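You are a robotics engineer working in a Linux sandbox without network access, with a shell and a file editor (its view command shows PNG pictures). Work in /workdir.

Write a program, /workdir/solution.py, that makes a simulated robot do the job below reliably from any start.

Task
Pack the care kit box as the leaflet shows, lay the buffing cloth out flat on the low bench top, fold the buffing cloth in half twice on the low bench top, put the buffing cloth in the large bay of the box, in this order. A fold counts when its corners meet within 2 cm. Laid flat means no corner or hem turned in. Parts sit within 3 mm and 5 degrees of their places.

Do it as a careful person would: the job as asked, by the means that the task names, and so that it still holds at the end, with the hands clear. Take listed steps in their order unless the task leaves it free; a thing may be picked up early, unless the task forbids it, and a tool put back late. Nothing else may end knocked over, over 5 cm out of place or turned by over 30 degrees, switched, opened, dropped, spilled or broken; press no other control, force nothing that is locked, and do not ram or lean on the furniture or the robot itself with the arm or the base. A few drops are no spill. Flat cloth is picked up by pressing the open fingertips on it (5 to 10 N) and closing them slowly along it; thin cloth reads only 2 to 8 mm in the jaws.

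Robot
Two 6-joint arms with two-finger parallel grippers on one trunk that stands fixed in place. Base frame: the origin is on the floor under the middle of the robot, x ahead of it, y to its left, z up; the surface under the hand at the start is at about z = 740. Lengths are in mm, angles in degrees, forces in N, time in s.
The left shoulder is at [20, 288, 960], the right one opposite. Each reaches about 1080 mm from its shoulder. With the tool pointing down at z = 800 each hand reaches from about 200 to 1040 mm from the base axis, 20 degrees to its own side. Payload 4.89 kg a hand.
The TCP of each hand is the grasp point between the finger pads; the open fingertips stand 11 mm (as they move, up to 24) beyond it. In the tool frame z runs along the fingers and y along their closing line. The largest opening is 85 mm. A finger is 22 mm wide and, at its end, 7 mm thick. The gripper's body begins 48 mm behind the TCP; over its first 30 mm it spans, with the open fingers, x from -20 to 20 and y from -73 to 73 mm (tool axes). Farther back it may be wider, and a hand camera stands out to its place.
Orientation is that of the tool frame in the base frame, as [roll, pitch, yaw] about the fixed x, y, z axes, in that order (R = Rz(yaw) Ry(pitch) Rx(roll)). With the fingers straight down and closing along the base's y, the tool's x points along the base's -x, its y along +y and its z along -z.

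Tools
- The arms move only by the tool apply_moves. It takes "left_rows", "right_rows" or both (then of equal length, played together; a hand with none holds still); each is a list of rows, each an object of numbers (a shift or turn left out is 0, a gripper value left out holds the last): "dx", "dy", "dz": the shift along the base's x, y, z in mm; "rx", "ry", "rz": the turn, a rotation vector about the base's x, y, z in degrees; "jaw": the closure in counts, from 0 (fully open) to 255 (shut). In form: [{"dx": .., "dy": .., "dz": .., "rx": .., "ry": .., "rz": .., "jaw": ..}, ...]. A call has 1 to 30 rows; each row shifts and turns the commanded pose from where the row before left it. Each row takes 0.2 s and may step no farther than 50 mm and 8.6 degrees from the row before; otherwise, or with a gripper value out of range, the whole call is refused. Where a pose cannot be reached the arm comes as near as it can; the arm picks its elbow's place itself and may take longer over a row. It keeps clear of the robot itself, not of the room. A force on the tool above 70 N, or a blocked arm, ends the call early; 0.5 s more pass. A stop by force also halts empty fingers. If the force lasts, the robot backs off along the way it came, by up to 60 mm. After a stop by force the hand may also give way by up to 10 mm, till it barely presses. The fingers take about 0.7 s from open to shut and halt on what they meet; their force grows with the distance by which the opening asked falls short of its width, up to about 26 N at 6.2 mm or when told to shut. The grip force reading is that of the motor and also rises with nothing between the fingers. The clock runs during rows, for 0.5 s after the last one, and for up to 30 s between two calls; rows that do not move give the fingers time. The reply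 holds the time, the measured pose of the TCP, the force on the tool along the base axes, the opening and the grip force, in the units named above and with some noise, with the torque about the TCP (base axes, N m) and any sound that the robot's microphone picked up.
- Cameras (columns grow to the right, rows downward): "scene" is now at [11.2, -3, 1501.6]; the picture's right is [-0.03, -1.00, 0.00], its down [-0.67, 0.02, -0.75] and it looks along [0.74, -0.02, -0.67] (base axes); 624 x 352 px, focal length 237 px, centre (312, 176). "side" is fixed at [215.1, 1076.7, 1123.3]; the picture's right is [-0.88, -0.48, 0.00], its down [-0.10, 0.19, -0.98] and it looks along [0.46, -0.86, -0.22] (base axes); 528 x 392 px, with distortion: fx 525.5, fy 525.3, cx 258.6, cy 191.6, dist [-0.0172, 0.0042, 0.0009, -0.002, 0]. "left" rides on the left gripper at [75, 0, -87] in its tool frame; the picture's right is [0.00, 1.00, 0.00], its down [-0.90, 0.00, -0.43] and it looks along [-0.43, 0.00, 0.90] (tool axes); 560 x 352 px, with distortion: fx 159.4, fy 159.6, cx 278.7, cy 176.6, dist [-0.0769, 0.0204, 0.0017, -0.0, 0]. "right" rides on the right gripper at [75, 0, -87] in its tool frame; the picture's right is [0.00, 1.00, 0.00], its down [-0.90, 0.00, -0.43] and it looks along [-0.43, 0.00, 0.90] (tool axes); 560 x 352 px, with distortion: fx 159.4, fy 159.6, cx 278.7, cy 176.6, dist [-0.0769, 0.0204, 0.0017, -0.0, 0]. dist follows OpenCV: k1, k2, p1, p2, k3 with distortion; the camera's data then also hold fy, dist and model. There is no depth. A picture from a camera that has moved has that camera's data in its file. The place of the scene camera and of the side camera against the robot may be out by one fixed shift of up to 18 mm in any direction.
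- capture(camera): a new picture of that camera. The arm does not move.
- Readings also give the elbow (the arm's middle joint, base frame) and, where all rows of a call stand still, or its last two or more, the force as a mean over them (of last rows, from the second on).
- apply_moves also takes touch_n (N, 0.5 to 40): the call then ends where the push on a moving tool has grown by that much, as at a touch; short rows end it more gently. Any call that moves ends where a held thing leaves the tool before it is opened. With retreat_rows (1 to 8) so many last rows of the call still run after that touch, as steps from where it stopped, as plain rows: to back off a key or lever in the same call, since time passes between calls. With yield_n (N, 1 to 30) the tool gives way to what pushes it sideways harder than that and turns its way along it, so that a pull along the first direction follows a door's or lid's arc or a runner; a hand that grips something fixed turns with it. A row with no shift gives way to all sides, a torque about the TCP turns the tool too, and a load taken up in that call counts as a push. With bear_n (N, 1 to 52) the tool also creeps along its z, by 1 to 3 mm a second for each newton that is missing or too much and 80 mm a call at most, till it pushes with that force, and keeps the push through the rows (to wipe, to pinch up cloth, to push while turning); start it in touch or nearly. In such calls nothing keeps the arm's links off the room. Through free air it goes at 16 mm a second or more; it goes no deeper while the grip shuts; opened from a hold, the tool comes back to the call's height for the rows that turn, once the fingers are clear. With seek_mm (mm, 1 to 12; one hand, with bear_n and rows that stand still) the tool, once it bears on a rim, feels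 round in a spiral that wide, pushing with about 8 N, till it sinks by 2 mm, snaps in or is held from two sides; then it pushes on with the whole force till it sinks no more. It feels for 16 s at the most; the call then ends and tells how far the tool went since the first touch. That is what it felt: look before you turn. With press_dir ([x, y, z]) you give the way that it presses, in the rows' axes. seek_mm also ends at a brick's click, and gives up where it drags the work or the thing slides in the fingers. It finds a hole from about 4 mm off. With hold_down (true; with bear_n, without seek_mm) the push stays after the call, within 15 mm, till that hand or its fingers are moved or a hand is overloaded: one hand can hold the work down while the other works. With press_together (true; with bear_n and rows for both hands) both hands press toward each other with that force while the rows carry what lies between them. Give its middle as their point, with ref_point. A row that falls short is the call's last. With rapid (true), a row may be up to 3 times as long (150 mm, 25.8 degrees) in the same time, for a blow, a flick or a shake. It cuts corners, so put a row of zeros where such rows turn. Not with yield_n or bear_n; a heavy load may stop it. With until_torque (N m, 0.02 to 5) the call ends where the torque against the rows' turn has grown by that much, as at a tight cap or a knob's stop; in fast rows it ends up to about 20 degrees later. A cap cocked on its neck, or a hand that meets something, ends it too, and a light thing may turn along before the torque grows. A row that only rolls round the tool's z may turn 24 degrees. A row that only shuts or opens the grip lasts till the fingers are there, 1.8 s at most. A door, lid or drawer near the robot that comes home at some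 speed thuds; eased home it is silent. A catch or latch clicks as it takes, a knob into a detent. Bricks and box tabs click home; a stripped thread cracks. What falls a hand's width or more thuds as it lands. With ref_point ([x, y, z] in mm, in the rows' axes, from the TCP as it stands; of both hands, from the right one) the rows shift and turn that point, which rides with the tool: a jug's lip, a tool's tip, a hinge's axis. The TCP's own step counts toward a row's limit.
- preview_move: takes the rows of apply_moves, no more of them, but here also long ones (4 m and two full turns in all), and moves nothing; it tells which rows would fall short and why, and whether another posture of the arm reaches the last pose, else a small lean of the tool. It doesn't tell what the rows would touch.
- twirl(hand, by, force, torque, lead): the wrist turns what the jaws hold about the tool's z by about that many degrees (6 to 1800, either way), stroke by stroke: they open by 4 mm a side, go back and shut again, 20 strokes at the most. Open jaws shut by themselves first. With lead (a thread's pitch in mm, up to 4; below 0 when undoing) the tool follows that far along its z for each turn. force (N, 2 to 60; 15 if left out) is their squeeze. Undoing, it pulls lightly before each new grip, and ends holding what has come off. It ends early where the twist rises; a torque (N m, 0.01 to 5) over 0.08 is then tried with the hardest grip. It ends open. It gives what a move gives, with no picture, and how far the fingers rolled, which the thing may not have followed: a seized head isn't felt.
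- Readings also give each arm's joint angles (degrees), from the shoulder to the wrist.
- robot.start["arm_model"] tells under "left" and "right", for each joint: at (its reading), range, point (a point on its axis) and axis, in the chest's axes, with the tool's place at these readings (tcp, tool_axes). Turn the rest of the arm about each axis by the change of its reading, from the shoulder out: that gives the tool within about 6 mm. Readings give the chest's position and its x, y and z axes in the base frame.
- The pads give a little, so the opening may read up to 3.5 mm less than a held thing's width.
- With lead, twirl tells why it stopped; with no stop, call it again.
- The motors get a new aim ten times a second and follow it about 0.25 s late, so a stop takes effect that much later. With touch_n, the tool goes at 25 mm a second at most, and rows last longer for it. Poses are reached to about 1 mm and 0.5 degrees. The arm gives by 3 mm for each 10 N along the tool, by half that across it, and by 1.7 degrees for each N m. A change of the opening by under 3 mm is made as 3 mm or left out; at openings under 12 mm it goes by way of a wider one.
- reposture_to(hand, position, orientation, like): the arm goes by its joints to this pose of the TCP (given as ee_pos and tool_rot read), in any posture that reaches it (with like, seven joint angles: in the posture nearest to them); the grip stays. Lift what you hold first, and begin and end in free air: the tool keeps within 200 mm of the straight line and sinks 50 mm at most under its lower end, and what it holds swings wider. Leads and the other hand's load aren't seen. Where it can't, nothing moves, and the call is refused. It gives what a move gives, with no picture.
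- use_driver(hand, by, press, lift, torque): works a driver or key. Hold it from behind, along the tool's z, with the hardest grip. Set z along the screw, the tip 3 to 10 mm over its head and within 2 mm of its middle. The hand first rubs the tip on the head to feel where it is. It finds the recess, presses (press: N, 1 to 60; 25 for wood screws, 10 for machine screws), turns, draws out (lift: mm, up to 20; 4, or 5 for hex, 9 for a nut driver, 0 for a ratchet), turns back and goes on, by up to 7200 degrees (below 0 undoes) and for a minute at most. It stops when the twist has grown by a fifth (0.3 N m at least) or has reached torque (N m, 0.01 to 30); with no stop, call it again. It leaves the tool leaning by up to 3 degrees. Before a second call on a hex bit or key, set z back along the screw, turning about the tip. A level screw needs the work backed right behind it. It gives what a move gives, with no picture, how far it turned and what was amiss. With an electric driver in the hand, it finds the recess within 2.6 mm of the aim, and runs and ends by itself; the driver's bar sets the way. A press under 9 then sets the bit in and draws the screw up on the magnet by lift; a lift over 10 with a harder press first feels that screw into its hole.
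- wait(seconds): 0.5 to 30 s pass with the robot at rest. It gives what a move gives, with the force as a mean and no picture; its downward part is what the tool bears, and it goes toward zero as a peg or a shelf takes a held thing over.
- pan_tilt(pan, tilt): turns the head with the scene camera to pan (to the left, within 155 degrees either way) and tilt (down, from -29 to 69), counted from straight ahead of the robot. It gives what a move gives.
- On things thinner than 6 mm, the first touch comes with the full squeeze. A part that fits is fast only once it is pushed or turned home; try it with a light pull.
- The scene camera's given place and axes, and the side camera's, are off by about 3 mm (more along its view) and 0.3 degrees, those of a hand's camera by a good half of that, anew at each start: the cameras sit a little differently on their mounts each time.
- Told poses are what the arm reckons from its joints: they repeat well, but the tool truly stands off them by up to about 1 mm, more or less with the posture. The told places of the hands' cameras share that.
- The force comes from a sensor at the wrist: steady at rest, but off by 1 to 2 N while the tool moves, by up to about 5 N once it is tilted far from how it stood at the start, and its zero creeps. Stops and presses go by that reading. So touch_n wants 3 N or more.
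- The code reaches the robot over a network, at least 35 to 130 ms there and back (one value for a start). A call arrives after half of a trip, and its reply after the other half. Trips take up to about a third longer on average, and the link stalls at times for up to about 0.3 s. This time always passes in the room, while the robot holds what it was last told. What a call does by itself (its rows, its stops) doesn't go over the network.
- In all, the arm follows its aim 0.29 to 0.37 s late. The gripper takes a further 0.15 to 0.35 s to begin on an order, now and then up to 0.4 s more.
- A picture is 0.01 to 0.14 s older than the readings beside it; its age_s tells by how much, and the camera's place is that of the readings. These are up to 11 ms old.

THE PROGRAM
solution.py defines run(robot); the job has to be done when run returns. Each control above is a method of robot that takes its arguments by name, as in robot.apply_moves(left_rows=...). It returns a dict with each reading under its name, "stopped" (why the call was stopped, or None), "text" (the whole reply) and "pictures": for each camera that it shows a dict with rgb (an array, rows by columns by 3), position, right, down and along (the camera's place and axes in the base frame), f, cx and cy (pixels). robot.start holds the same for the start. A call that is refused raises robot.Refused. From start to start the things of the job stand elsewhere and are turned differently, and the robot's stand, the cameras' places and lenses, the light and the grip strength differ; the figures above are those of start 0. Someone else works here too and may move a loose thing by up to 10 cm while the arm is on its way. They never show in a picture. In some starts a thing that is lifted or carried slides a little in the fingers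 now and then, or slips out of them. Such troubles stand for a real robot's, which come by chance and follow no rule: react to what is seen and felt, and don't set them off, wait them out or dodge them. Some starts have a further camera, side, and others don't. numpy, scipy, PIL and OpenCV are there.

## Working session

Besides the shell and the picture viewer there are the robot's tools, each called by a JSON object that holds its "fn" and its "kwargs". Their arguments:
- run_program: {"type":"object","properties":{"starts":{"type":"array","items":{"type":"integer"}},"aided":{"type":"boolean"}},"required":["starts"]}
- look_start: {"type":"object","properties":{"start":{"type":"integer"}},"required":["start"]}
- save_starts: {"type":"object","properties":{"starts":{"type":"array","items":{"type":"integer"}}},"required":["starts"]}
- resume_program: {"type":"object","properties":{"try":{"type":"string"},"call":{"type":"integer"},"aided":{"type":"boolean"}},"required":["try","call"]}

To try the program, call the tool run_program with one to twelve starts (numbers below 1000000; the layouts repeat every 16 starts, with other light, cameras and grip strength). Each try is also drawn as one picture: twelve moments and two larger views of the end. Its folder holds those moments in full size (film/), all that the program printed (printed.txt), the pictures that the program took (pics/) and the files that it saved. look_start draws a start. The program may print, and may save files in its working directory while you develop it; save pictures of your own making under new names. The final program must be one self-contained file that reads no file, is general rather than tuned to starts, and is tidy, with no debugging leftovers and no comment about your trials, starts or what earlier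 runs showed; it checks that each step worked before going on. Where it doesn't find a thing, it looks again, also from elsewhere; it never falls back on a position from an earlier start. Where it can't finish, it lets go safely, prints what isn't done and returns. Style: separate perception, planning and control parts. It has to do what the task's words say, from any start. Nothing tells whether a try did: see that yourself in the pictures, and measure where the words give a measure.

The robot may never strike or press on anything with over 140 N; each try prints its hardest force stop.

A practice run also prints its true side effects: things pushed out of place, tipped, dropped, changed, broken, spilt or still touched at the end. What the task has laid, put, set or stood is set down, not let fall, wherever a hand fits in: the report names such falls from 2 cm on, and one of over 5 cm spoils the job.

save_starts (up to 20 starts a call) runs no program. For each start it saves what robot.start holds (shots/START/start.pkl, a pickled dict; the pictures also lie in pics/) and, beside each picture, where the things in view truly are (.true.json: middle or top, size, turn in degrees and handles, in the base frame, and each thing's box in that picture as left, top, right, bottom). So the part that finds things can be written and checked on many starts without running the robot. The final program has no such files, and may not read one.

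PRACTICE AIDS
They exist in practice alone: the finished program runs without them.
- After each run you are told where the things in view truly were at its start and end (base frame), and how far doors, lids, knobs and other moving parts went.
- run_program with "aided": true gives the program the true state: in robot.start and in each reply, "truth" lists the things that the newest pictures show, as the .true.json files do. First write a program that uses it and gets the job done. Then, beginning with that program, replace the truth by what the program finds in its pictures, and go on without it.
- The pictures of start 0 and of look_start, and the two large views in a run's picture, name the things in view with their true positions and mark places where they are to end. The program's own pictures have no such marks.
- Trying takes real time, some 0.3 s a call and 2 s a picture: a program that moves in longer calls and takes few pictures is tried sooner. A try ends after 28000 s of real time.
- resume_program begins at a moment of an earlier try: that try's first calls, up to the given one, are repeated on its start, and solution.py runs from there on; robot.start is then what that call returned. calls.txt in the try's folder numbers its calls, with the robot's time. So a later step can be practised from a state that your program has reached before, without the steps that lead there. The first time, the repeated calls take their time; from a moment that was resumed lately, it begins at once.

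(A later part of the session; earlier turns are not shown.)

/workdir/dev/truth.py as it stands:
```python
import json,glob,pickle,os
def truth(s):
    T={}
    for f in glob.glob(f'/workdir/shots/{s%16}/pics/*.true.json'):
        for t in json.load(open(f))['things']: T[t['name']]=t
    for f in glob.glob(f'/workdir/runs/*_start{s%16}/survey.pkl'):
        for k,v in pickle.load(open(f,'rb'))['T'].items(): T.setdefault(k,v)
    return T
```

```bash
cd /workdir && cat dev/p30_kin.py dev/p32_plan.py dev/p40_ctl.py
```

```text
class Kinematics:
    """One arm's joints, from the model that the robot gives at the start."""
    ACTIVE = [0, 1, 3, 4, 5, 6]
    MARGIN = vec(5, 5, 14, 5, 5, 4)

    def __init__(self, start, hand):
        model = start["arm_model"][hand]
        chest = Pose(vec(*start["chest position"]), np.array(start["chest axes"], float).T)
        pick = lambda key: np.array(model[key], float)[self.ACTIVE]
        self.rest, self.range = pick("at"), pick("range")
        self.points = chest.to_world(pick("point"))
        self.axes = np.array([chest.R @ unit(a) for a in pick("axis")])
        axes = Rotation.from_matrix(np.array(model["tool_axes"], float).T).as_matrix()
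        self.tool = chest @ Pose(vec(*model["tcp"]), axes)
        self.base = self.points[0]

    def forward(self, joints):
        """The tool's pose, and a point on and the direction of each joint's axis."""
        link, points, axes = Pose(np.zeros(3), np.eye(3)), [], []
        for point, axis, angle in zip(self.points, self.axes, joints - self.rest):
            points.append(link.to_world(point))
            axes.append(link.R @ axis)
            R = turn(axis * angle)
            link = link @ Pose(point - R @ point, R)
        return link @ self.tool, np.array(points), np.array(axes)

    def solve(self, pose):
        """Joint angles for a tool pose, in the arm's usual posture, or None if it is out of reach."""
        joints = self.rest.copy()
        joints[0] += self.axes[0, 2] * wrap(bearing(pose.p - self.base) - bearing(self.tool.p - self.base))
        for _ in range(40):
            now, points, axes = self.forward(joints)
            swing = np.cross(now.R[:, 2], pose.R[:, 2])
            swing = unit(swing) * math.radians(angle_between(now.R[:, 2], pose.R[:, 2]))
            error = np.r_[pose.p - now.p, 300 * swing]
            if norm(error) < 0.3:
                roll = turn_of(pose.R @ now.R.T) @ axes[5]
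                joints[5] = wrap(joints[5] + roll)
                inside = (joints >= self.range[:, 0] + self.MARGIN) & (joints <= self.range[:, 1] - self.MARGIN)
                return joints if inside.all() and 15 < joints[4] < 165 else None
            across = axes[:5] - np.outer(axes[:5] @ now.R[:, 2], now.R[:, 2])
            jacobian = np.hstack([np.cross(axes[:5], now.p - points[:5]), 300 * across]).T
            step = np.degrees(np.linalg.solve(jacobian.T @ jacobian + 25 * np.eye(5), jacobian.T @ error))
            joints[:5] += step * min(1.0, 20 / max(np.abs(step).max(), 1e-9))
            joints[2] = max(joints[2], 3.0)
        return None

    def reaches(self, *poses):
        return all(self.solve(pose) is not None for pose in poses)



# ======================================================================================
# Planning: where to look from, how to hold a part and where to set it down
# ======================================================================================
CLEAR_Z = 880.0         # a TCP this high passes over everything on the bench
APPROACH = 30.0         # the last stretch to and from a part runs along the fingers


def viewpoint(arm, now, eye, target, yaws=range(-180, 180, 30)):
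    """A reachable tool pose that puts the hand's camera near eye, with target in the clear part of its picture."""
    outward, options = unit(at_height(eye - arm.base, 0)), []
    for drawn_in, lean, yaw in itertools.product((0, 25, 50, 90, 140), (0, 10, 20, 30), yaws):
        R, place = tool_down(eye, yaw, lean * outward).R, eye - drawn_in * outward
        p = place - R @ CAMERA
        p[2] = max(p[2], min(eye[2] + CAMERA[2], CLEAR_Z))
        x, y, z = (target - p) @ R - CAMERA
        ahead, aside = math.degrees(math.atan2(-x, z)), math.degrees(math.atan2(y, z))
        cost = drawn_in / 15 + lean / 10 + ((ahead - 3) / 14) ** 2 + (aside / 45) ** 2
        options.append((cost + norm(turn_of(R @ now.R.T)) / 70 + abs(yaw) / 200, Pose(p, R)))
    for _, pose in sorted(options, key=lambda option: option[0]):
        if arm.reaches(pose):
            return pose
    raise Failed("a place can't be looked at")


@dataclass(eq=False)
class Hold:
    """A way to hold a part."""
    tool: Pose          # in the part's frame
    width: float
    cost: float


def hold_at(point, pointing, closing, width, cost, inset=6.0):
    """The hold that has a point of the part between the pads, inset short of the fingertips."""
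    R = frame_from(vec(*pointing), closing)
    return Hold(Pose(vec(*point) - (fingertip(width) - inset) * R[:, 2], R), width, cost)


def slanted(degrees):
    return math.sin(math.radians(degrees)), 0, -math.cos(math.radians(degrees))


GRIP_LEVELS = {BOTTLE: (46, 54), TIN: (32,), APPLICATOR: (43,), CORK: (39, 45)}     # above the foot, from above
UPEND_LEVELS = {BOTTLE: (46, 36), TIN: (22,), APPLICATOR: (44,), CORK: (30, 38, 24)}


def round_holds(part, slants, levels):
    """Holds across a round part, the fingers slanting from its axis."""
    holds = []
    for (number, slant), (rank, level) in itertools.product(enumerate(slants), enumerate(levels)):
        z = level - part.height / 2
        radius = float(part.radius_at(z))
        insets = (6.0,) if abs(slant) < 45 else (radius - 3, radius - 7, radius - 9)
        holds += [hold_at((0, 0, z), slanted(slant), Y, 2 * radius, 0.3 * (number + rank + i), inset) for i, inset in enumerate(insets)]
    return holds


def top_holds(part, exact):
    """Holds on a standing part that leave its foot free; exact keeps to those that are good for fitting it in."""
    if part in WELLS:
        return round_holds(part, (0, 12, -12, 24, -24) if exact else (0, 12, -12, 24, -24, 36, -36), GRIP_LEVELS[part])
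    offsets = (0, 14, -14) if exact else (0, 14, -14, 36, -36) + ((80, -80) if part is DIVIDER else ())
    slants = (0,) if exact else (0, 12, -12, 24, -24)
    depths = (18, 12, 8) if part is DIVIDER else (14, 9)
    return [hold_at((offset, 0, part.half[2] - depth + 6), slanted(slant), side * Y, part.size[1], abs(offset) / 30 + 0.4 * rank)
            for offset in offsets for slant in slants for rank, depth in enumerate(depths) for side in (1, -1)]


def flat_holds(part):
    """Holds near one end of a slab that lies on its side, across its height."""
    return [hold_at((offset, part.half[1] * up - up * depth, 0), (0, -up, 0), side * Z, part.height, abs(abs(offset) - 62) / 30 + 0.5 * rank, 0)
            for offset in (62, -62, 80, -80, 40, -40) for rank, depth in enumerate((7.5, 6, 4.5)) for up in (1, -1) for side in (1, -1)]


def alike(part, pose):
    """The poses in which a part, turned about its z, fills the same room."""
    step = 10 if part in WELLS else 180 if part is DIVIDER else 360
    return [pose @ level_pose((0, 0, 0), spin) for spin in range(0, 360, step)]


def way_in(tool, height):
    """From over a place down to the tool pose there."""
    near = tool.backed(APPROACH)
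    return [Pose(at_height(near.p, max(height, near.p[2])), tool.R), near, tool]


class Surroundings:
    """What a hand has to keep off near one place."""

    def __init__(self, scene, middle, part):
        self.ground, self.things = scene.obstacles(middle, without=part)

    def room(self, tool, opening, more=()):
        """The least gap between the gripper and a thing, or -1 if it comes too near the ground."""
        gaps = []
        for points in (self.ground, np.concatenate([self.things, *more])):
            local = tool.to_local(points)
            local = local[(local[:, 2] < 36) & (np.abs(local[:, 1]) < 85) & (local[:, 0] > -55) & (local[:, 0] < 110)]
            gaps.append(gripper_distance(local, opening).min(initial=12.0))
        return float(gaps[1]) if gaps[0] > 0.8 else -1.0

    def is_open(self, tool, opening, own):
        """Whether the open gripper gets to a tool pose past everything, the part's own surface included."""
        near = tool.backed(APPROACH)
        poses = [tool.backed(d) for d in (0, 10, 20, 30)] + [near.raised(h) for h in (20, 40, 70)]
        return all(self.room(pose, opening, [own]) > 1.5 for pose in poses)


def awkwardness(tool):
    return angle_between(tool.R[:, 2], -Z) / 25 + abs(bearing(-tool.R[:, 0])) / 180


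@dataclass
class Pick:
    hold: Hold
    tool: Pose
    opening: float
    goal: Pose = None       # where the part is to go


def picks(arm, scene, part, holds):
    """The reachable and free ways to take a part in one of these holds, the best first."""
    pose = scene.places[part]
    near, own = Surroundings(scene, pose.p, part), pose.to_world(part.skin)
    stances = alike(part, pose) if part in WELLS else [pose]
    options = [(hold.cost + awkwardness(tool), hold, tool) for hold in holds for tool in (s @ hold.tool for s in stances) if tool.R[2, 2] < -0.4]
    queue = [(cost, number, hold, tool, None) for number, (cost, hold, tool) in enumerate(options)]
    heapq.heapify(queue)
    while queue:
        cost, number, hold, tool, opening = heapq.heappop(queue)
        if opening is None:
            if near.room(tool, hold.width) > 1.5 and arm.reaches(*way_in(tool, CLEAR_Z)):
                for spare in (20, 13, 8):
                    gap = min(near.room(tool, hold.width + spare), spare / 2)
                    if gap > 1.5:
                        heapq.heappush(queue, (cost + 12 / min(gap, 9), number + spare / 100, hold, tool, hold.width + spare))
        elif near.is_open(tool, opening, own):
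            yield Pick(hold, tool, opening)


def placing(arm, scene, part, hold, goals, lifted=0.0):
    """The best of the goals (or a pose alike) to which the hand can bring a part in this hold, or None."""
    for goal in goals:
        near = Surroundings(scene, goal.p, part)
        stances = [s for s in alike(part, goal) if (s @ hold.tool).R[2, 2] < -0.3]
        for stance in sorted(stances, key=lambda s: placing_cost(s @ hold.tool, lifted)):
            tool = (stance @ hold.tool).raised(lifted)
            if near.room(tool, hold.width + 10) > 1.0 and arm.reaches(tool.raised(100), *way_in(tool, CLEAR_Z)):
                return stance
    return None


def placing_cost(tool, into_rack):
    """Over the rack the fingers close across it, so that the camera looks along its wells."""
    return awkwardness(tool) + (3 * abs(tool.R[1, 1]) if into_rack else 0)


def free_spots(scene, part, rotations):
    """Poses with these rotations in which a part has room around it on the bare bench, the handiest first."""
    handy = vec(scene.front + 70, -110, BENCH_Z)
    ground, things = scene.obstacles(handy, without=part, reach=450)
    taken = spatial.cKDTree(np.concatenate([ground[ground[:, 2] > BENCH_Z + 1], things])[:, :2])
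    options = []
    for R in rotations:
        outline = part.skin[::25] @ R.T
        for spot in bench_grid(((scene.front + 30, -520), (scene.front + 290, 60)), 20).reshape(-1, 3):
            gap = min(taken.query((spot + outline)[:, :2])[0].min(), spot[0] + outline[:, 0].min() - scene.front + 15)
            if gap > 25:
                options.append((norm(spot - handy) + 4 * max(60 - gap, 0), Pose(spot - lowest_z(part, np.zeros(3), R) * Z, R)))
    return [pose for _, pose in sorted(options, key=lambda option: option[0])[:8]]


def standing_spots(scene, part):
    return free_spots(scene, part, [np.eye(3)] if part in WELLS else [turn(yaw * Z) for yaw in (90, 45, 135, 0)])


def plan_move(arm, scene, part, may_fit):
    """The next thing to do with a part, as ("fit" | "set" | "hand over", Pick): fit it in if it stands level,
    else stand it up in a free spot, else lay it there in a way from which it can be stood up."""
    tilt, plans = tilt_of(scene.places[part]), []
    if may_fit and tilt < 3.5:
        plans.append(("fit", top_holds(part, True), lambda: [scene.seat(part)], 8.0))
    if tilt < 50:
        plans.append(("set", top_holds(part, False), lambda: standing_spots(scene, part), 0.0))
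    elif part in WELLS:
        lying = [turn(yaw * Z) @ turn(90 * Y) for yaw in (0, 180)]
        plans.append(("set", round_holds(part, (-60, -68), UPEND_LEVELS[part]), lambda: standing_spots(scene, part), 0.0))
        plans.append(("set", round_holds(part, (90, -90, 75, -75, 105, -105, 120, 60), UPEND_LEVELS[part]), lambda: free_spots(scene, part, lying), 0.0))
    else:
        plans.append(("hand over", flat_holds(part), None, 0.0))
    for kind, holds, find_goals, lifted in plans:
        goals, tried = find_goals and find_goals(), {}
        for pick in picks(arm, scene, part, holds):
            if kind == "hand over":
                return kind, pick
            if pick.hold not in tried:
                tried[pick.hold] = placing(arm, scene, part, pick.hold, goals, lifted)
            pick.goal = tried[pick.hold]
            if pick.goal is not None:
                return kind, pick
    raise Failed(f"there is no way to take hold of the {part.name}")


def plan_handover(scene, part, hold):
    """The part's pose in the air between the hands, and the left hand's hold on it. The hands meet in a V."""
    right = tool_down((scene.front + 130, -110, 845), 0, 45 * Y)
    pose = right @ hold.tool.inverse()
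    top = 1 if pose.R[1, 2] > 0 else -1
    offset = -math.copysign(min(120 - abs(hold.tool.p[0]), 60), hold.tool.p[0])
    closing = pose.R.T @ tool_down(pose.p, 0, -45 * Y).R[:, 1]
    return pose, hold_at((offset, 0, top * (part.half[2] - 10)), (0, 0, -top), closing, part.size[1], 0)


def plan_box_drag(arm, scene, goal):
    """Tool poses that take the box by a wall and slide it to the goal, turning it where the bench is free."""
    box = scene.places[BOX]
    yaw, swing = bearing(box.R[:, 0]), wrap(bearing(goal.R[:, 0]) - bearing(box.R[:, 0]))
    path = [box]
    if abs(swing) > 12:
        spot = vec(scene.front + 170, 270, box.p[2])
        path += [level_pose(spot, yaw + share * swing) for share in np.linspace(0, 1, 2 + int(abs(swing) / 25))]
    path.append(goal)
    wall, depth = (BOX.half[:2] + vec(*BOX.bay) / 2) / 2, BOX.half[2] + 4
    grips = [((side * wall[0], 0, depth), yaw) for side in (1, -1) for yaw in (90, -90)]
    grips += [((0, side * wall[1], depth), yaw) for side in ((-1,) if scene.packed else (-1, 1)) for yaw in (0, 180)]
    options = []
    for point, yaw in grips:
        tools = [pose @ tool_down(point, yaw) for pose in path]
        joints = [arm.solve(tool) for tool in [tools[0].raised(70), *tools, tools[-1].raised(70)]]
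        if all(j is not None for j in joints) and np.abs(np.diff([j[5] for j in joints])).max() < 90:
            pull = unit(path[1].p - box.p) @ unit(at_height(tools[0].p - box.p, 0))
            options.append((max(abs(j[5]) for j in joints) / 180 - pull, tools))
    if not options:
        raise Failed("the box can't be reached")
    return min(options, key=lambda option: option[0])[1]


# ======================================================================================
# Control: moving the arms
# ======================================================================================
def jaw_counts(opening):
    return int(round(np.clip((85 - opening) * 2.95, 0, 255))) if opening > 0 else 255


class Body:
    """The robot's two arms."""
    ROW_MM, ROW_DEG, ROWS_PER_CALL = 45.0, 8.0, 29

    def __init__(self, robot):
        self.robot = robot
        self.reading = robot.start
        self.arms = {hand: Kinematics(robot.start, hand) for hand in HANDS}

    def pose(self, hand):
        angles = self.reading[hand + "_tool_rot"]
        return Pose(vec(*self.reading[hand + "_ee_pos"]), Rotation.from_euler("xyz", angles, degrees=True).as_matrix())

    def joints(self, hand):
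        return np.array(self.reading[hand + "_joint angles"], float)[Kinematics.ACTIVE]

    def force(self, hand):
        return vec(*self.reading.get(hand + "_mean force", self.reading[hand + "_ft_force"]))

    def opening(self, hand):
        return self.reading[hand + "_opening"]

    def squeeze(self, hand):
        return self.reading[hand + "_finger_force"]

    def send(self, rows, **options):
        """Plays rows ({hand: list}); returns why they stopped early, or None."""
        self.reading = self.robot.apply_moves(**{hand + "_rows": r for hand, r in rows.items()}, **options)
        return self.reading["stopped"]

    def wait(self, seconds=0.5):
        self.reading = self.robot.wait(seconds=seconds)

    def _leg(self, hand, start, first, goal):
        """The poses between two as a function of the share done, turning the way the wrist can; and the turn's size."""
        arm = self.arms[hand]
        last = arm.solve(goal)
        if first is None or last is None or abs(last[5] - first[5]) < 100:
            return (lambda share: start.toward(goal, share)), norm(turn_of(goal.R @ start.R.T)), last
        before, after = (turn_of(pose.R @ arm.forward(joints)[0].R.T) for pose, joints in ((start, first), (goal, last)))

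        def between(share):
            R = turn(before + share * (after - before)) @ arm.forward(first + share * (last - first))[0].R
            return Pose(start.p + share * (goal.p - start.p), R)
        marks = [between(share).R for share in np.linspace(0, 1, 13)]
        return between, 12 * max(norm(turn_of(b @ a.T)) for a, b in zip(marks, marks[1:])), last

    def rows(self, paths, step):
        """Rows that take each hand through its poses ({hand: list}, of equal length), together."""
        rows = {hand: [] for hand in paths}
        now = {hand: self.pose(hand) for hand in paths}
        joints = {hand: self.joints(hand) for hand in paths}
        for goals in zip(*paths.values()):
            legs, count = {}, 1
            for hand, goal in zip(paths, goals):
                legs[hand], angle, joints[hand] = self._leg(hand, now[hand], joints[hand], goal)
                count = max(count, math.ceil(norm(goal.p - now[hand].p) / step), math.ceil(angle / self.ROW_DEG))
            for hand in paths:
                for share in np.arange(1, count + 1) / count:
                    pose = legs[hand](share)
                    change = np.r_[pose.p - now[hand].p, turn_of(pose.R @ now[hand].R.T)]
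                    rows[hand].append(dict(zip(("dx", "dy", "dz", "rx", "ry", "rz"), map(float, change))))
                    now[hand] = pose
        return rows

    def follow(self, paths, step=ROW_MM, jaw=None, **options):
        """Moves the hands through their poses; returns why they stopped early, or None."""
        rows = self.rows(paths, step)
        for hand in rows:
            if jaw is not None:
                rows[hand][0]["jaw"] = jaw_counts(jaw)
            rows[hand].append({})
        for first in range(0, len(next(iter(rows.values()))), self.ROWS_PER_CALL):
            stopped = self.send({hand: r[first:first + self.ROWS_PER_CALL] for hand, r in rows.items()}, **options)
            if stopped:
                return stopped
        return None

    def go(self, paths, **options):
        """Like follow, in free air: the hands have to arrive."""
        if self.follow(paths, **options):
            raise Failed("a hand was stopped on its way")
        for hand, path in paths.items():
            if not self.is_at(hand, path[-1]):
                self.follow({hand: path[-1:]})
            if not self.is_at(hand, path[-1]):
                raise Failed(f"the {hand} hand did not get to its place")

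    def move(self, hand, *poses, **options):
        self.go({hand: list(poses)}, **options)

    def is_at(self, hand, goal):
        now = self.pose(hand)
        return norm(now.p - goal.p) < 6 and norm(turn_of(goal.R @ now.R.T)) < 3

    def settle(self, hand, goal):
        """Brings a hand as exactly to a pose as it will go."""
        for _ in range(4):
            now = self.pose(hand)
            if norm(now.p - goal.p) < 0.18 and norm(turn_of(goal.R @ now.R.T)) < 0.1:
                return
            self.follow({hand: [goal]}, step=5)

    def touch(self, hand, goal, force=4.0, step=ROW_MM):
        """Moves toward a pose; tells whether the hand met something on the way."""
        return bool(self.follow({hand: [goal]}, step=step, touch_n=force))

    def set_jaw(self, hand, opening):
        self.send({hand: [{"jaw": jaw_counts(opening)}, {}]})
        return self.opening(hand)

    def let_go(self, hand):
        """Lowers whatever the hand holds till it rests, opens the fingers and draws back."""
        now = self.pose(hand)
        if self.squeeze(hand) > 3 and self.opening(hand) > 0.5:
            self.touch(hand, Pose(at_height(now.p, BENCH_Z), now.R), 4)
        self.set_jaw(hand, min(self.opening(hand) + 12, 85))
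        if self.pose(hand).p[2] < CLEAR_Z:
            self.follow({hand: way_in(self.pose(hand), CLEAR_Z)[1::-1]})
```

```bash
cd /workdir && cat dev/p42_eyes.py dev/p44_pack.py dev/p90_run.py dev/x_dbg.py dev/lib.py dev/build.sh dev/mock.py
```

```text
# ======================================================================================
# Control: looking
# ======================================================================================
LOOK_Z = CLEAR_Z - CAMERA[2]
PARKED = {"left": tool_down((470, 470, 980)), "right": tool_down((470, -540, 980))}


class Eyes:
    """Takes the hands' cameras where they are needed and keeps the scene up to date."""

    def __init__(self, body, scene):
        self.body, self.scene = body, scene
        self.mounts = {hand: None for hand in HANDS}

    def view(self, hand):
        picture = self.body.robot.capture(camera=hand)["pictures"][hand]
        return View(picture, self.mounts[hand], self.body.pose(hand), self.body.opening(hand))

    def travel(self, hand, goal, **options):
        """Takes an empty hand up, over everything and to a pose that is clear of everything."""
        now = self.body.pose(hand)
        rise = [now.raised(CLEAR_Z - now.p[2])] if now.p[2] < CLEAR_Z - 5 else []
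        self.body.move(hand, *rise, goal, **options)

    def park(self, hand):
        if not self.body.is_at(hand, PARKED[hand]):
            self.travel(hand, PARKED[hand])

    def look(self, hand, eye, target, **options):
        self.travel(hand, viewpoint(self.body.arms[hand], self.body.pose(hand), vec(*eye), vec(*target), **options), jaw=85)
        return self.view(hand)

    def calibrate(self, hand):
        """Finds how the hand's camera sits by looking at the empty box with the wrist turned several ways."""
        middle, views = self.scene.places[BOX].p, []
        for shift, yaws in ((-50, (-60, -75, -90)), (0, (0, 15, -15)), (60, (0, 15, -15)), (0, (90, 75, 105))):
            views.append(self.look(hand, at_height(middle + shift * Y, LOOK_Z), middle, yaws=yaws))
        if not self.scene.find_box(views[1:3], around(middle, 130)):
            return False
        self.mounts[hand] = fit_mount(views, level_pose(at_height(self.scene.places[BOX].p, middle[2]), bearing(self.scene.places[BOX].R[:, 0])))
        if self.mounts[hand] is None:
            return False
        for view in views:
            view.remount(self.mounts[hand])
        self.scene.front = find_front_edge(views)
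        return self.scene.refit_box(views, self.scene.places[BOX]) and self.scene.orient_box(views)

    def find_box(self, hand):
        """Looks for the box at its last place, then all over the hand's side of the bench."""
        if BOX in self.scene.places:
            box = self.scene.places[BOX]
            view = self.look(hand, at_height(box.p, LOOK_Z + 50), box.p)
            if self.scene.refit_box([view], box) or self.scene.find_box([view], around(box.p, 130)):
                return
        views = []
        for x, y in ((780, 130), (740, 0), (740, 300), (860, 130)):
            views.append(self.look(hand, (x, y, 1080), (x + 30, y, BENCH_Z)))
            if len(views) > 1 and self.scene.find_box(views, ((640, -150), (1050, 420))):
                return
        raise Failed("the box wasn't found")

    def survey(self, parts):
        """Finds the job board, the cloth and these parts, looking over more of the bench for those that are missing."""
        front, views, missing = self.scene.front, [], list(parts)
        for part in parts:
            self.scene.places.pop(part, None)
        for rows, region in (((-130, -380, -620), ((front, -800), (front + 500, -230))), ((80, -250, -500), ((front, -820), (front + 520, 260)))):
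            stops = [(front + 110, y, 20) for y in rows] + [(front + 250, y, 90) for y in rows[:0:-1]]
            views += [self.look("right", (x, y, 1030), (x + ahead, y, BENCH_Z)) for x, y, ahead in stops]
            self.scene.find_board(views, ((front + 100, -720), (front + 330, -330)))
            self.scene.cloth = cloth_footprint(views, front)
            missing = [part for part in sorted(missing, key=lambda part: -len(part.skin)) if not self.scene.find_part(part, views, region)]
            if not missing:
                return
        if parts[0] in missing:
            raise Failed(f"the {parts[0].name} wasn't found")

    def inspect(self, part):
        """Looks at a part from two sides; tells whether it is near its last place. Its neighbours are checked too."""
        pose = self.scene.places[part]
        lengthwise = pose.R[:, 2] if part in WELLS else pose.R[:, 0]
        across = unit(np.cross(Z, lengthwise)) if abs(lengthwise[2]) < 0.8 else Y
        spread = 120 if part is TIN and tilt_of(pose) < 50 else 70
        eyes = [at_height(pose.p + side * spread * across, LOOK_Z) for side in (1, -1)]
        eyes.sort(key=lambda eye: norm(eye - self.body.pose("right").to_world(CAMERA)))
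        views = [self.look("right", eye, pose.p) for eye in eyes]
        for other in PARTS:
            if other is not part and other in self.scene.places and other not in self.scene.packed and self.scene.has_gone(other, views):
                self.scene.find_part(other, views, around(self.scene.places[other].p, 130))
        return views if self.scene.find_part(part, views, around(pose.p, 130)) else None

    def locate(self, part):
        """Close views of a part, whose place in the scene is then exact."""
        for _ in range(3):
            if part in self.scene.places:
                last = self.scene.places[part].p
                views = self.inspect(part)
                if views and norm(self.scene.places[part].p - last) < 30:
                    return views
                if views:
                    continue
            self.survey([part] + [other for other in PARTS if other is not part and other not in self.scene.packed])
        raise Failed(f"the {part.name} wasn't found")


# ======================================================================================
# Control: packing the rigid parts
# ======================================================================================
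class Packer:
    """The left hand slides the box; the right one fetches the parts and fits them in."""

    def __init__(self, body, eyes, scene):
        self.body, self.eyes, self.scene = body, eyes, scene

    def slide_box(self, y):
        """Slides the box to this y near the front edge, its small bay toward the robot."""
        goal = level_pose((self.scene.front + 160, y, BENCH_Z + BOX.half[2]), 90)
        for _ in range(5):
            self.eyes.find_box("left")
            box = self.scene.places[BOX]
            if norm(box.p - goal.p) < 15 and abs(wrap(bearing(box.R[:, 0]) - 90)) < 4:
                return
            tools = plan_box_drag(self.body.arms["left"], self.scene, goal)
            self.eyes.travel("left", way_in(tools[0], CLEAR_Z - 40)[0], jaw=36)
            self.body.move("left", tools[0].raised(25))
            if not self.body.touch("left", tools[0], 8) and 6 < self.body.set_jaw("left", 0) < 12:
                if not self.body.follow({"left": tools[1:]}, step=22):
                    self.scene.put_box(goal)
            self.body.set_jaw("left", 36)
            self.body.follow({"left": [self.body.pose("left").raised(70)]})
        raise Failed("the box could not be moved to its working place")

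    def pack(self, part):
        may_fit, trouble = True, None
        for _ in range(9):
            try:
                views = self.eyes.locate(part)
                kind, pick = plan_move(self.body.arms["right"], self.scene, part, may_fit)
                held = self.take(part, pick, views)
                may_fit = True
                if kind == "hand over":
                    self.set_down("left", part, *self.hand_over(part, pick.hold, held))
                    self.eyes.park("left")
                elif kind == "set":
                    self.set_down("right", part, held, pick.goal)
                elif not self.fit_in(part, held, pick.goal):
                    self.put_aside("right", part, held)
                elif self.is_seated(part):
                    self.scene.packed.append(part)
                    return
                else:
                    may_fit = False
            except Failed as failure:
                trouble = failure
                for hand in HANDS:
                    self.body.let_go(hand)
                self.eyes.park("left")
        raise Failed(f"the {part.name} is not in its place ({trouble})")

    def take(self, part, pick, views):
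        """Grips a part, after a last look from over it; returns its pose in the tool frame."""
        planned = self.scene.places[part]
        above, near, _ = way_in(pick.tool, CLEAR_Z)
        self.eyes.travel("right", above, jaw=pick.opening)
        self.body.move("right", near.raised(min(35, above.p[2] - near.p[2])))
        view = self.eyes.view("right")
        if any(self.scene.has_gone(p, [view]) for p in PARTS if p in self.scene.places and norm(self.scene.places[p].p - planned.p) < 120):
            raise Failed(f"the {part.name} or a neighbour has moved")
        pose = fit_edges(part, views + [view], planned, (2, 2, 2, 3, 3, 3), self.scene.solids(without=part)).pose
        tool = pose @ planned.inverse() @ pick.tool
        self.body.move("right", tool.backed(APPROACH))
        if self.body.touch("right", tool, 6) and norm(self.body.pose("right").p - tool.p) > 3:
            self.body.follow({"right": [tool.backed(APPROACH)]})
            raise Failed(f"the hand met something at the {part.name}")
        if not -3.6 < self.body.set_jaw("right", 0) - pick.hold.width < 2.5:
            raise Failed(f"the {part.name} is not in the fingers")
        held = self.body.pose("right").inverse() @ pose
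        return Pose(held.p + pick.hold.tool.inverse().p * Y - held.p * Y, held.R)

    def carry(self, hand, part, held, goal):
        """Carries a part, low over the things on the bench, till it hangs in this pose."""
        now, tool = self.body.pose(hand), goal @ held.inverse()
        top = self.scene.skyline(now.p, tool.p, without=part)
        hang = max(now.toward(tool, share).p[2] - lowest_z(part, *astuple(now.toward(tool, share) @ held)) for share in (0, 0.5, 1))
        height = top + 15 + max(hang, 30)
        rise, over = (Pose(at_height(pose.p, max(height, pose.p[2])), pose.R) for pose in (now, tool))
        self.body.move(hand, now.raised(min(15, rise.p[2] - now.p[2])), step=15)
        self.body.move(hand, rise, over, tool, step=35)
        if self.body.opening(hand) < 2:
            raise Failed(f"the {part.name} slipped from the fingers")

    def in_hand(self, hand, part, held, view):
        """The part's pose in the tool frame as the view shows it."""
        tool, others = self.body.pose(hand), self.scene.solids(without=part)
        steady = fit_edges(part, [view], tool @ held, (1, 0.5, 0.5, 0.3, 0.4, 0.3), (), tool.R)
        slid = best_fit(part, [view], tool @ held, (4, 0.5, 5, 0.3, 6, 0.3), (), tool.R)
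        return tool.inverse() @ (slid if slid.count > 1.2 * steady.count + 2 else steady).pose

    def set_down(self, hand, part, held, goal):
        self.carry(hand, part, held, goal.raised(25))
        held = self.in_hand(hand, part, held, self.eyes.view(hand))
        tool = goal @ held.inverse()
        self.body.move(hand, tool.raised(8))
        self.body.touch(hand, tool.raised(-8), 4)
        self.scene.places[part] = self.body.pose(hand) @ held
        self.release(hand)

    def put_aside(self, hand, part, held):
        hold = Hold(held.inverse(), self.body.opening(hand), 0)
        goal = placing(self.body.arms[hand], self.scene, part, hold, standing_spots(self.scene, part))
        if goal is None:
            raise Failed(f"there is no room for the {part.name}")
        self.set_down(hand, part, held, goal)

    def release(self, hand):
        self.body.set_jaw(hand, self.body.opening(hand) + 11)
        self.body.move(hand, *way_in(self.body.pose(hand), CLEAR_Z)[1::-1])

    def hand_over(self, part, hold, held):
        """Passes a slab from the right hand to the left; returns its pose in that hand, and where to stand it."""
        pose, taking = plan_handover(self.scene, part, hold)
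        self.carry("right", part, held, pose)
        tool = self.body.pose("right") @ held @ taking.tool
        self.eyes.travel("left", tool.backed(80), jaw=taking.width + 30)
        self.body.move("left", tool.backed(30))
        if self.body.touch("left", tool, 8) or not self.body.is_at("left", tool) or abs(self.body.set_jaw("left", 0) - taking.width) > 3.6:
            raise Failed(f"the left hand missed the {part.name}")
        self.body.set_jaw("right", hold.width + 20)
        self.body.move("right", self.body.pose("right").backed(70))
        self.eyes.park("right")
        if taking.tool.R[2, 2] > 0:
            taking = Hold(Pose(np.zeros(3), turn(180 * X)) @ taking.tool, taking.width, 0)
        goal = placing(self.body.arms["left"], self.scene, part, taking, standing_spots(self.scene, part))
        if goal is None:
            raise Failed(f"there is no room for the {part.name}")
        return taking.tool.inverse(), goal

    def sight_seat(self, part, held):
        """From one picture: the part's pose in the hand, and its seat."""
        view = self.eyes.view("right")
        held = self.in_hand("right", part, held, view)
        hanging = [(part, self.body.pose("right") @ held)]
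        box = self.scene.places[BOX]
        if not (self.scene.refit_box([view], box, hanging) or self.scene.find_box([view], around(box.p, 130), hanging)):
            raise Failed("the box is out of sight")
        if part in WELLS:
            others = hanging + self.scene.solids(without=RACK)
            self.scene.places[RACK] = fit_edges(RACK, [view], self.scene.places[RACK], (1, 1, 1, 0.2, 0.2, 0.5), others).pose
        return held, self.scene.seat(part)

    def fit_in(self, part, held, goal):
        """Lowers a part into its seat and lets go; tells whether it went in. If not, it is still in the hand."""
        depth = RACK.depth if part in WELLS else BOX.depth
        stance = self.scene.seat(part).inverse() @ goal
        self.scene.places.pop(part)
        self.carry("right", part, held, goal.raised(depth + 22))
        for _ in range(6):
            hanging = self.body.pose("right") @ held
            held, seat = self.sight_seat(part, held)
            tool = seat @ stance @ held.inverse()
            if angle_between(tool.R[:, 2], (seat @ stance @ hanging.inverse() @ self.body.pose("right")).R[:, 2]) > 6:
                return False
            if norm((tool.raised(depth + 5).p - self.body.pose("right").p)) > 3:
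                self.body.move("right", *([Pose(at_height(tool.p, self.body.pose("right").p[2]), tool.R)]), tool.raised(depth + 5), step=20)
                continue
            self.body.settle("right", tool.raised(depth + 3))
            if self.lower(part, tool, depth):
                self.scene.places[part] = seat
                self.release("right")
                return True
            self.body.move("right", Pose(at_height(self.body.pose("right").p, tool.p[2] + depth + 5), tool.R), step=10)
        return False

    def lower(self, part, tool, depth):
        """From just over the seat down to where the part is let go; tells whether it got there."""
        tips = min(tool.to_world([(x, 0, fingertip(self.body.opening("right"))) for x in (-11, 11)])[:, 2])
        top = BENCH_Z + BOX.height - BOX.depth + (RACK.height if part in WELLS else BOX.depth)
        short = 0.0 if part is DIVIDER else max(top + 2 - tips, 0)
        above = lambda: self.body.pose("right").p[2] - tool.p[2]
        if self.body.touch("right", tool.raised(depth - 6), 3, step=3):
            if part not in WELLS:
                return False
            self.body.send({"right": [{}, {}]}, bear_n=7, seek_mm=3, press_dir=[0, 0, -1])
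            if above() > depth - 3:
                return False
        if above() > short + 1:
            now = self.body.pose("right")
            self.body.touch("right", Pose(at_height(now.p, tool.p[2] + short), now.R), 10)
        return above() < short + 4

    def is_seated(self, part):
        view = self.eyes.view("right")
        seat = self.scene.seat(part)
        fit = fit_edges(part, [view], seat, (1, 1, 4, 2, 2, 2), self.scene.solids(without=part))
        self.scene.places[part] = fit.pose
        return fit.support > 0.5 and norm(fit.pose.p - seat.p) < 3 and tilt_of(fit.pose) < 3


# ======================================================================================
# The job
# ======================================================================================
def get_ready(eyes, packer, scene):
    """Brings the box within the right hand's reach, calibrates both hands' cameras on it and finds the parts."""
    eyes.park("right")
    for hand in HANDS:
        for _ in range(3):
            eyes.find_box(hand)
            if eyes.calibrate(hand):
                break
        else:
            raise Failed("the box can't be made out")
        if hand == "left":
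            packer.slide_box(90)
            eyes.park("left")
    eyes.survey(PARTS)


def run(robot):
    body, scene = Body(robot), Scene()
    eyes = Eyes(body, scene)
    packer = Packer(body, eyes, scene)
    try:
        get_ready(eyes, packer, scene)
        for part in PARTS:
            packer.pack(part)
    except (Failed, robot.Refused) as failure:
        print("Not done:", failure)
    for hand in HANDS:
        body.let_go(hand)
# ---- development logging (not in the final program)
import time, pickle, traceback
LOG=open('log.txt','w'); CTX={'truth':{}, 'n':0, 'views':[]}
def log(*a): print(*a,file=LOG,flush=True)
def rr(v,n=1): return '['+' '.join('%.*f'%(n,x) for x in v)+']'
def ps(P): return rr(P.p)+' yaw %.2f tilt %.1f'%(bearing(P.R[:,0]),tilt_of(P))
TN={'divider':'box divider','rack':'well rack','bottle':'board oil bottle','tin':'beeswax tin','applicator':'wax applicator','cork':'sanding cork','box':'care kit box'}
def tr(shape):
    t=CTX['truth'].get(TN.get(shape.name)); return 'TRUE %s y%d t%d'%(rr(t['centre'],0),t['yaw'],t['tilt']) if t else ''
class Spy:
    def __init__(s,r): s.r=r; s.start=r.start; s.Refused=r.Refused
    def __getattr__(s,k):
        f=getattr(s.r,k)
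        def g(**o):
            L=f(**o); CTX['n']+=1
            for t in L.get('truth') or []: CTX['truth'][t['name']]=t
            if k=='apply_moves':
                H=[h for h in HANDS if h+'_rows' in o]; oo={a:b for a,b in o.items() if 'rows' not in a}
                log('   .',CTX['n'],L['time_s'],*['%s%s o%.1f/%.0f F%s'%(h[0],rr(L[h+'_ee_pos']),L[h+'_opening'],L[h+'_finger_force'],rr(L.get(h+'_mean force',L[h+'_ft_force']))) +(' T'+rr(L[h+'_ft_torque'],2) if L['stopped'] else '') for h in H],oo or '',(L['stopped'] or '')[:70],*[l[:100] for l in L['text'].split('\n') if 'sound' in l or 'first touch' in l or 'short' in l])
            return L
        return g
def spy(owner,name,say=None):
    f=getattr(owner,name) if not isinstance(owner,dict) else owner[name]
    def g(*a,**k):
        t0=time.process_time()
        try: r=f(*a,**k)
        except Failed as e: log('!!',name,'FAILED',e); raise
        log(name,say(r,*a,**k) if say else '','(%.1fs)'%(time.process_time()-t0)); return r
    if isinstance(owner,dict): owner[name]=g
    else: setattr(owner,name,g)
_view=Eyes.view
def view(self,hand):
    pic=self.body.robot.capture(camera=hand)['pictures'][hand]; v=View(pic,self.mounts[hand],self.body.pose(hand),self.body.opening(hand)); v.n=CTX['n']
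    pickle.dump(dict(n=v.n,pic=pic,hand=hand,mount=self.mounts[hand] and astuple(self.mounts[hand]),tool=astuple(self.body.pose(hand)),opening=self.body.opening(hand),truth=dict(CTX['truth']),front=self.scene.front,places={s.name:astuple(p) for s,p in self.scene.places.items()},packed=[p.name for p in self.scene.packed]),open('views.pkl','ab')); log('   view',v.n,hand,rr(v.camera.p,0)); return v
Eyes.view=view
_best=best_fit
def best_fit(shape,views,*a,**k):
    f=_best(shape,views,*a,**k); CTX['fit']='sup %.2f/%d'%(f.support,f.count); return f
spy(Eyes,'calibrate',lambda r,s,h:'%s %s %s front %s'%(h,r,s.mounts[h] and rr(s.mounts[h].p)+rr(turn_of(s.mounts[h].R),2),s.scene.front))
spy(Scene,'refit_box',lambda r,s,V,*a,**k:'%s %s %s %s'%(r,CTX['fit'],ps(s.places[BOX]) if r else '',tr(BOX)))
spy(Scene,'refit_part',lambda r,s,p,V,g:'%s %s %s %s %s'%(p.name,[v.n for v in V],CTX['fit'],ps(s.places[p])+' col %.2f'%colour_match(p,V,s.places[p],s.solids(p)) if r else 'NO '+ps(g),tr(p)))
spy(globals(),'plan_move',lambda r,a,s,p,m:'%s %s tool %s z%s x%s open %.0f hold %s goal %s'%(p.name,r[0],rr(r[1].tool.p),rr(r[1].tool.R[:,2],2),rr(r[1].tool.R[:,0],2),r[1].opening,rr(r[1].hold.tool.p),r[1].goal and ps(r[1].goal)))
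hs=lambda P:rr(P.p,2)+rr(turn_of(P.R@DOWN if abs(P.R[0,0]+1)<1 else P.R@np.diag([1.,-1,-1])),2)
spy(Packer,'take',lambda r,*a:hs(r)); spy(Packer,'in_hand',lambda r,s,h,p,held,v:hs(r)+' '+CTX['fit'])
spy(Packer,'sight_seat',lambda r,*a:ps(r[1])); spy(Packer,'lower',lambda r,s,p,tool,d:'%s off %s'%(r,rr(s.body.pose('right').p-tool.p,2)))
spy(Packer,'is_seated',lambda r,s,p:'%s %s %s %s'%(p.name,r,ps(s.scene.places[p]),tr(p))); spy(Packer,'pack',lambda r,s,p:p.name+' DONE t=%.0f'%s.body.reading['time_s']); spy(Packer,'set_down'); spy(Packer,'hand_over'); spy(Packer,'fit_in',lambda r,*a:r); spy(Eyes,'locate'); spy(Packer,'slide_box')
_run=run
def run(robot):
    try: _run(Spy(robot))
    except Exception: log(traceback.format_exc()); print('CRASH',traceback.format_exc().strip().split('\n')[-1])
import glob,pickle,sys,os,json
sys.path.insert(0,'/workdir/dev')
for f in sorted(glob.glob('/workdir/dev/p[0-9]*.py')): exec(compile(open(f).read(),f,'exec'),globals())
from top import grid
from truth import truth
NAMES={'box divider':DIVIDER,'well rack':RACK,'board oil bottle':BOTTLE,'beeswax tin':TIN,'wax applicator':APPLICATOR,'sanding cork':CORK,'care kit box':BOX,'care kit job board':BOARD}
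def rpose(r,h): return Pose(vec(*r[h+'_ee_pos']),Rotation.from_euler('xyz',r[h+'_tool_rot'],degrees=True).as_matrix())
def mkview(e,mount=None):
    h=e.get('cam','right'); return View(e['pic'],mount,rpose(e['reading'],h),e['reading'][h+'_opening'])
def tpose(t):
    c=vec(*t['centre'])
    if 'job board' in t['name']: c[2]=744.5
    return Pose(c,turn(t['yaw']*Z)@turn(-t['tilt']*X))
def survey(s):
    d=pickle.load(open(f'/workdir/runs/008_start{s}/survey.pkl','rb')); return d['D'],d['T']
SV=(1,2,3,4,5,8,10,11)
def crop(v,c,r=40,k=4,draw=()):
    u=np.rint(v.project(c)).astype(int); im=cv2.copyMakeBorder(v.rgb[...,::-1].astype('u1'),2*r,2*r,2*r,2*r,0); u=np.clip(u,-r,v.size+r-1)
    im=cv2.resize(im[u[1]+r:u[1]+3*r,u[0]+r:u[0]+3*r],None,fx=k,fy=k,interpolation=cv2.INTER_CUBIC)
    for pts,col in draw:
        for q in np.reshape(pts,(-1,2)): cv2.circle(im,tuple(np.rint(((q-u+r+.5)*k-.5)*8).astype(int).tolist()),6,col,-1,cv2.LINE_AA,3)
    return im
#!/bin/bash
# build.sh [exp files...]: concatenates the parts (and experiment files) into solution.py
cd /workdir; cat dev/p[0-9]*.py "$@" > solution.py; python3 -c "import ast;ast.parse(open('solution.py').read())"
"""Kinematic mock robot to catch script bugs offline. usage: mock.py start"""
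import sys,pickle,os,numpy as np,copy
os.chdir('/tmp'); sys.path.insert(0,'/workdir/dev')
from truth import truth
G={}; exec(compile(open('/workdir/solution.py').read(),'solution.py','exec'),G)
from scipy.spatial.transform import Rotation
class Mock:
    class Refused(Exception): pass
    def __init__(s,n):
        s.start=pickle.load(open(f'/workdir/shots/{n}/start.pkl','rb')); s.T=list(truth(n).values()); s.start['truth']=s.T
        s.K={h:G['Kinematics'](s.start,h) for h in G['HANDS']}; s.r=dict(s.start); s.t=0; s.n=0
        s.P={h:G['Pose'](np.array(s.start[h+'_ee_pos']),Rotation.from_euler('xyz',s.start[h+'_tool_rot'],degrees=True).as_matrix()) for h in s.K}
    def apply_moves(s,left_rows=None,right_rows=None,**o):
        s.n+=1
        for h,rows in (('left',left_rows),('right',right_rows)):
            if not rows: continue
            assert 1<=len(rows)<=30
            bad=None
            for r in rows:
                d=np.array([r.get(k,0) for k in ('dx','dy','dz')],float); w=np.array([r.get(k,0) for k in ('rx','ry','rz')],float)
                assert np.linalg.norm(d)<=50 and np.linalg.norm(w)<=8.6,(d,w)
                s.P[h]=G['Pose'](s.P[h].p+d,G['turn'](w)@s.P[h].R); q=s.K[h].solve(s.P[h])
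                if q is None: bad=s.P[h]
                else:
                    if abs(q[5]-s.r[h+'_joint angles'][6])>60: print('ROLL JUMP',h,s.n)
                    s.r[h+'_joint angles']=list(np.insert(q,2,0))
                if 'jaw' in r: s.r[h+'_opening']=max(85-r['jaw']/2.95,2.); s.r[h+'_finger_force']=25
            if bad: print('UNREACHABLE call',s.n,h,bad.p.round(),bad.R[:,2].round(2))
            s.r[h+'_ee_pos']=list(s.P[h].p); s.r[h+'_tool_rot']=list(Rotation.from_matrix(s.P[h].R).as_euler('xyz',degrees=True))
        s.t+=.2*len(left_rows or right_rows)+.6; s.r.update(time_s=round(s.t,1),stopped=None,text=''); return dict(s.r)
    def wait(s,seconds): s.t+=seconds; return dict(s.r,stopped=None)
    def pan_tilt(s,pan,tilt): return dict(s.r,stopped=None)
    def capture(s,camera):
        p=dict(s.start['pictures'].get(camera,s.start['pictures']['scene']))
        if camera in s.P:
            P=s.P[camera]; p.update(position=list(P.to_world([75,0,-87])),right=list(P.R@[0,1,0]),down=list(P.R@[-.9026,0,-.4305]),along=list(P.R@[-.4305,0,.9026]))
        return dict(pictures={camera:p},truth=s.T)
m=Mock(int(sys.argv[1])); G['run'](m); print('mock ok: calls',m.n,'time',round(m.t))
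```

```bash
cd /workdir && dev/build.sh dev/x_dbg.py && timeout 500 python3 dev/mock.py 3 2>&1 | tail -5; tail -30 /tmp/log.txt | cut -c1-200
```

```text
Not done: the box wasn't found
mock ok: calls 9 time 16
   . 1 2.0 r[470.0 -540.0 980.0] o85.1/0 F[0.0 0.0 0.0]  
   . 2 4.0 l[855.0 130.0 993.0] o85.0/25 F[0.0 0.0 0.0]  
   view 3 left [780 130 1080]
   . 4 5.6 l[815.0 0.0 993.0] o85.0/25 F[0.0 0.0 0.0]  
   view 5 left [740 -0 1080]
refit_box False sup 0.24/93  TRUE [863 101 756] y163 t0 (0.3s)
   . 6 7.8 l[815.0 300.0 993.0] o85.0/25 F[0.0 0.0 0.0]  
   view 7 left [740 300 1080]
refit_box False sup 0.23/130  TRUE [863 101 756] y163 t0 (0.4s)
   . 8 10.2 l[897.5 195.0 993.0] o85.0/25 F[0.0 0.0 0.0]  
   view 9 left [860 130 1080]
   . 10 12.2 l[897.5 195.0 740.0] o85.0/25 F[0.0 0.0 0.0] {'touch_n': 4} 
   . 11 13.2 l[897.5 195.0 740.0] o85.0/25 F[0.0 0.0 0.0]  
   . 12 14.8 l[897.5 195.0 880.0] o85.0/25 F[0.0 0.0 0.0]  
   . 13 15.8 r[470.0 -540.0 980.0] o85.0/25 F[0.0 0.0 0.0]  
```

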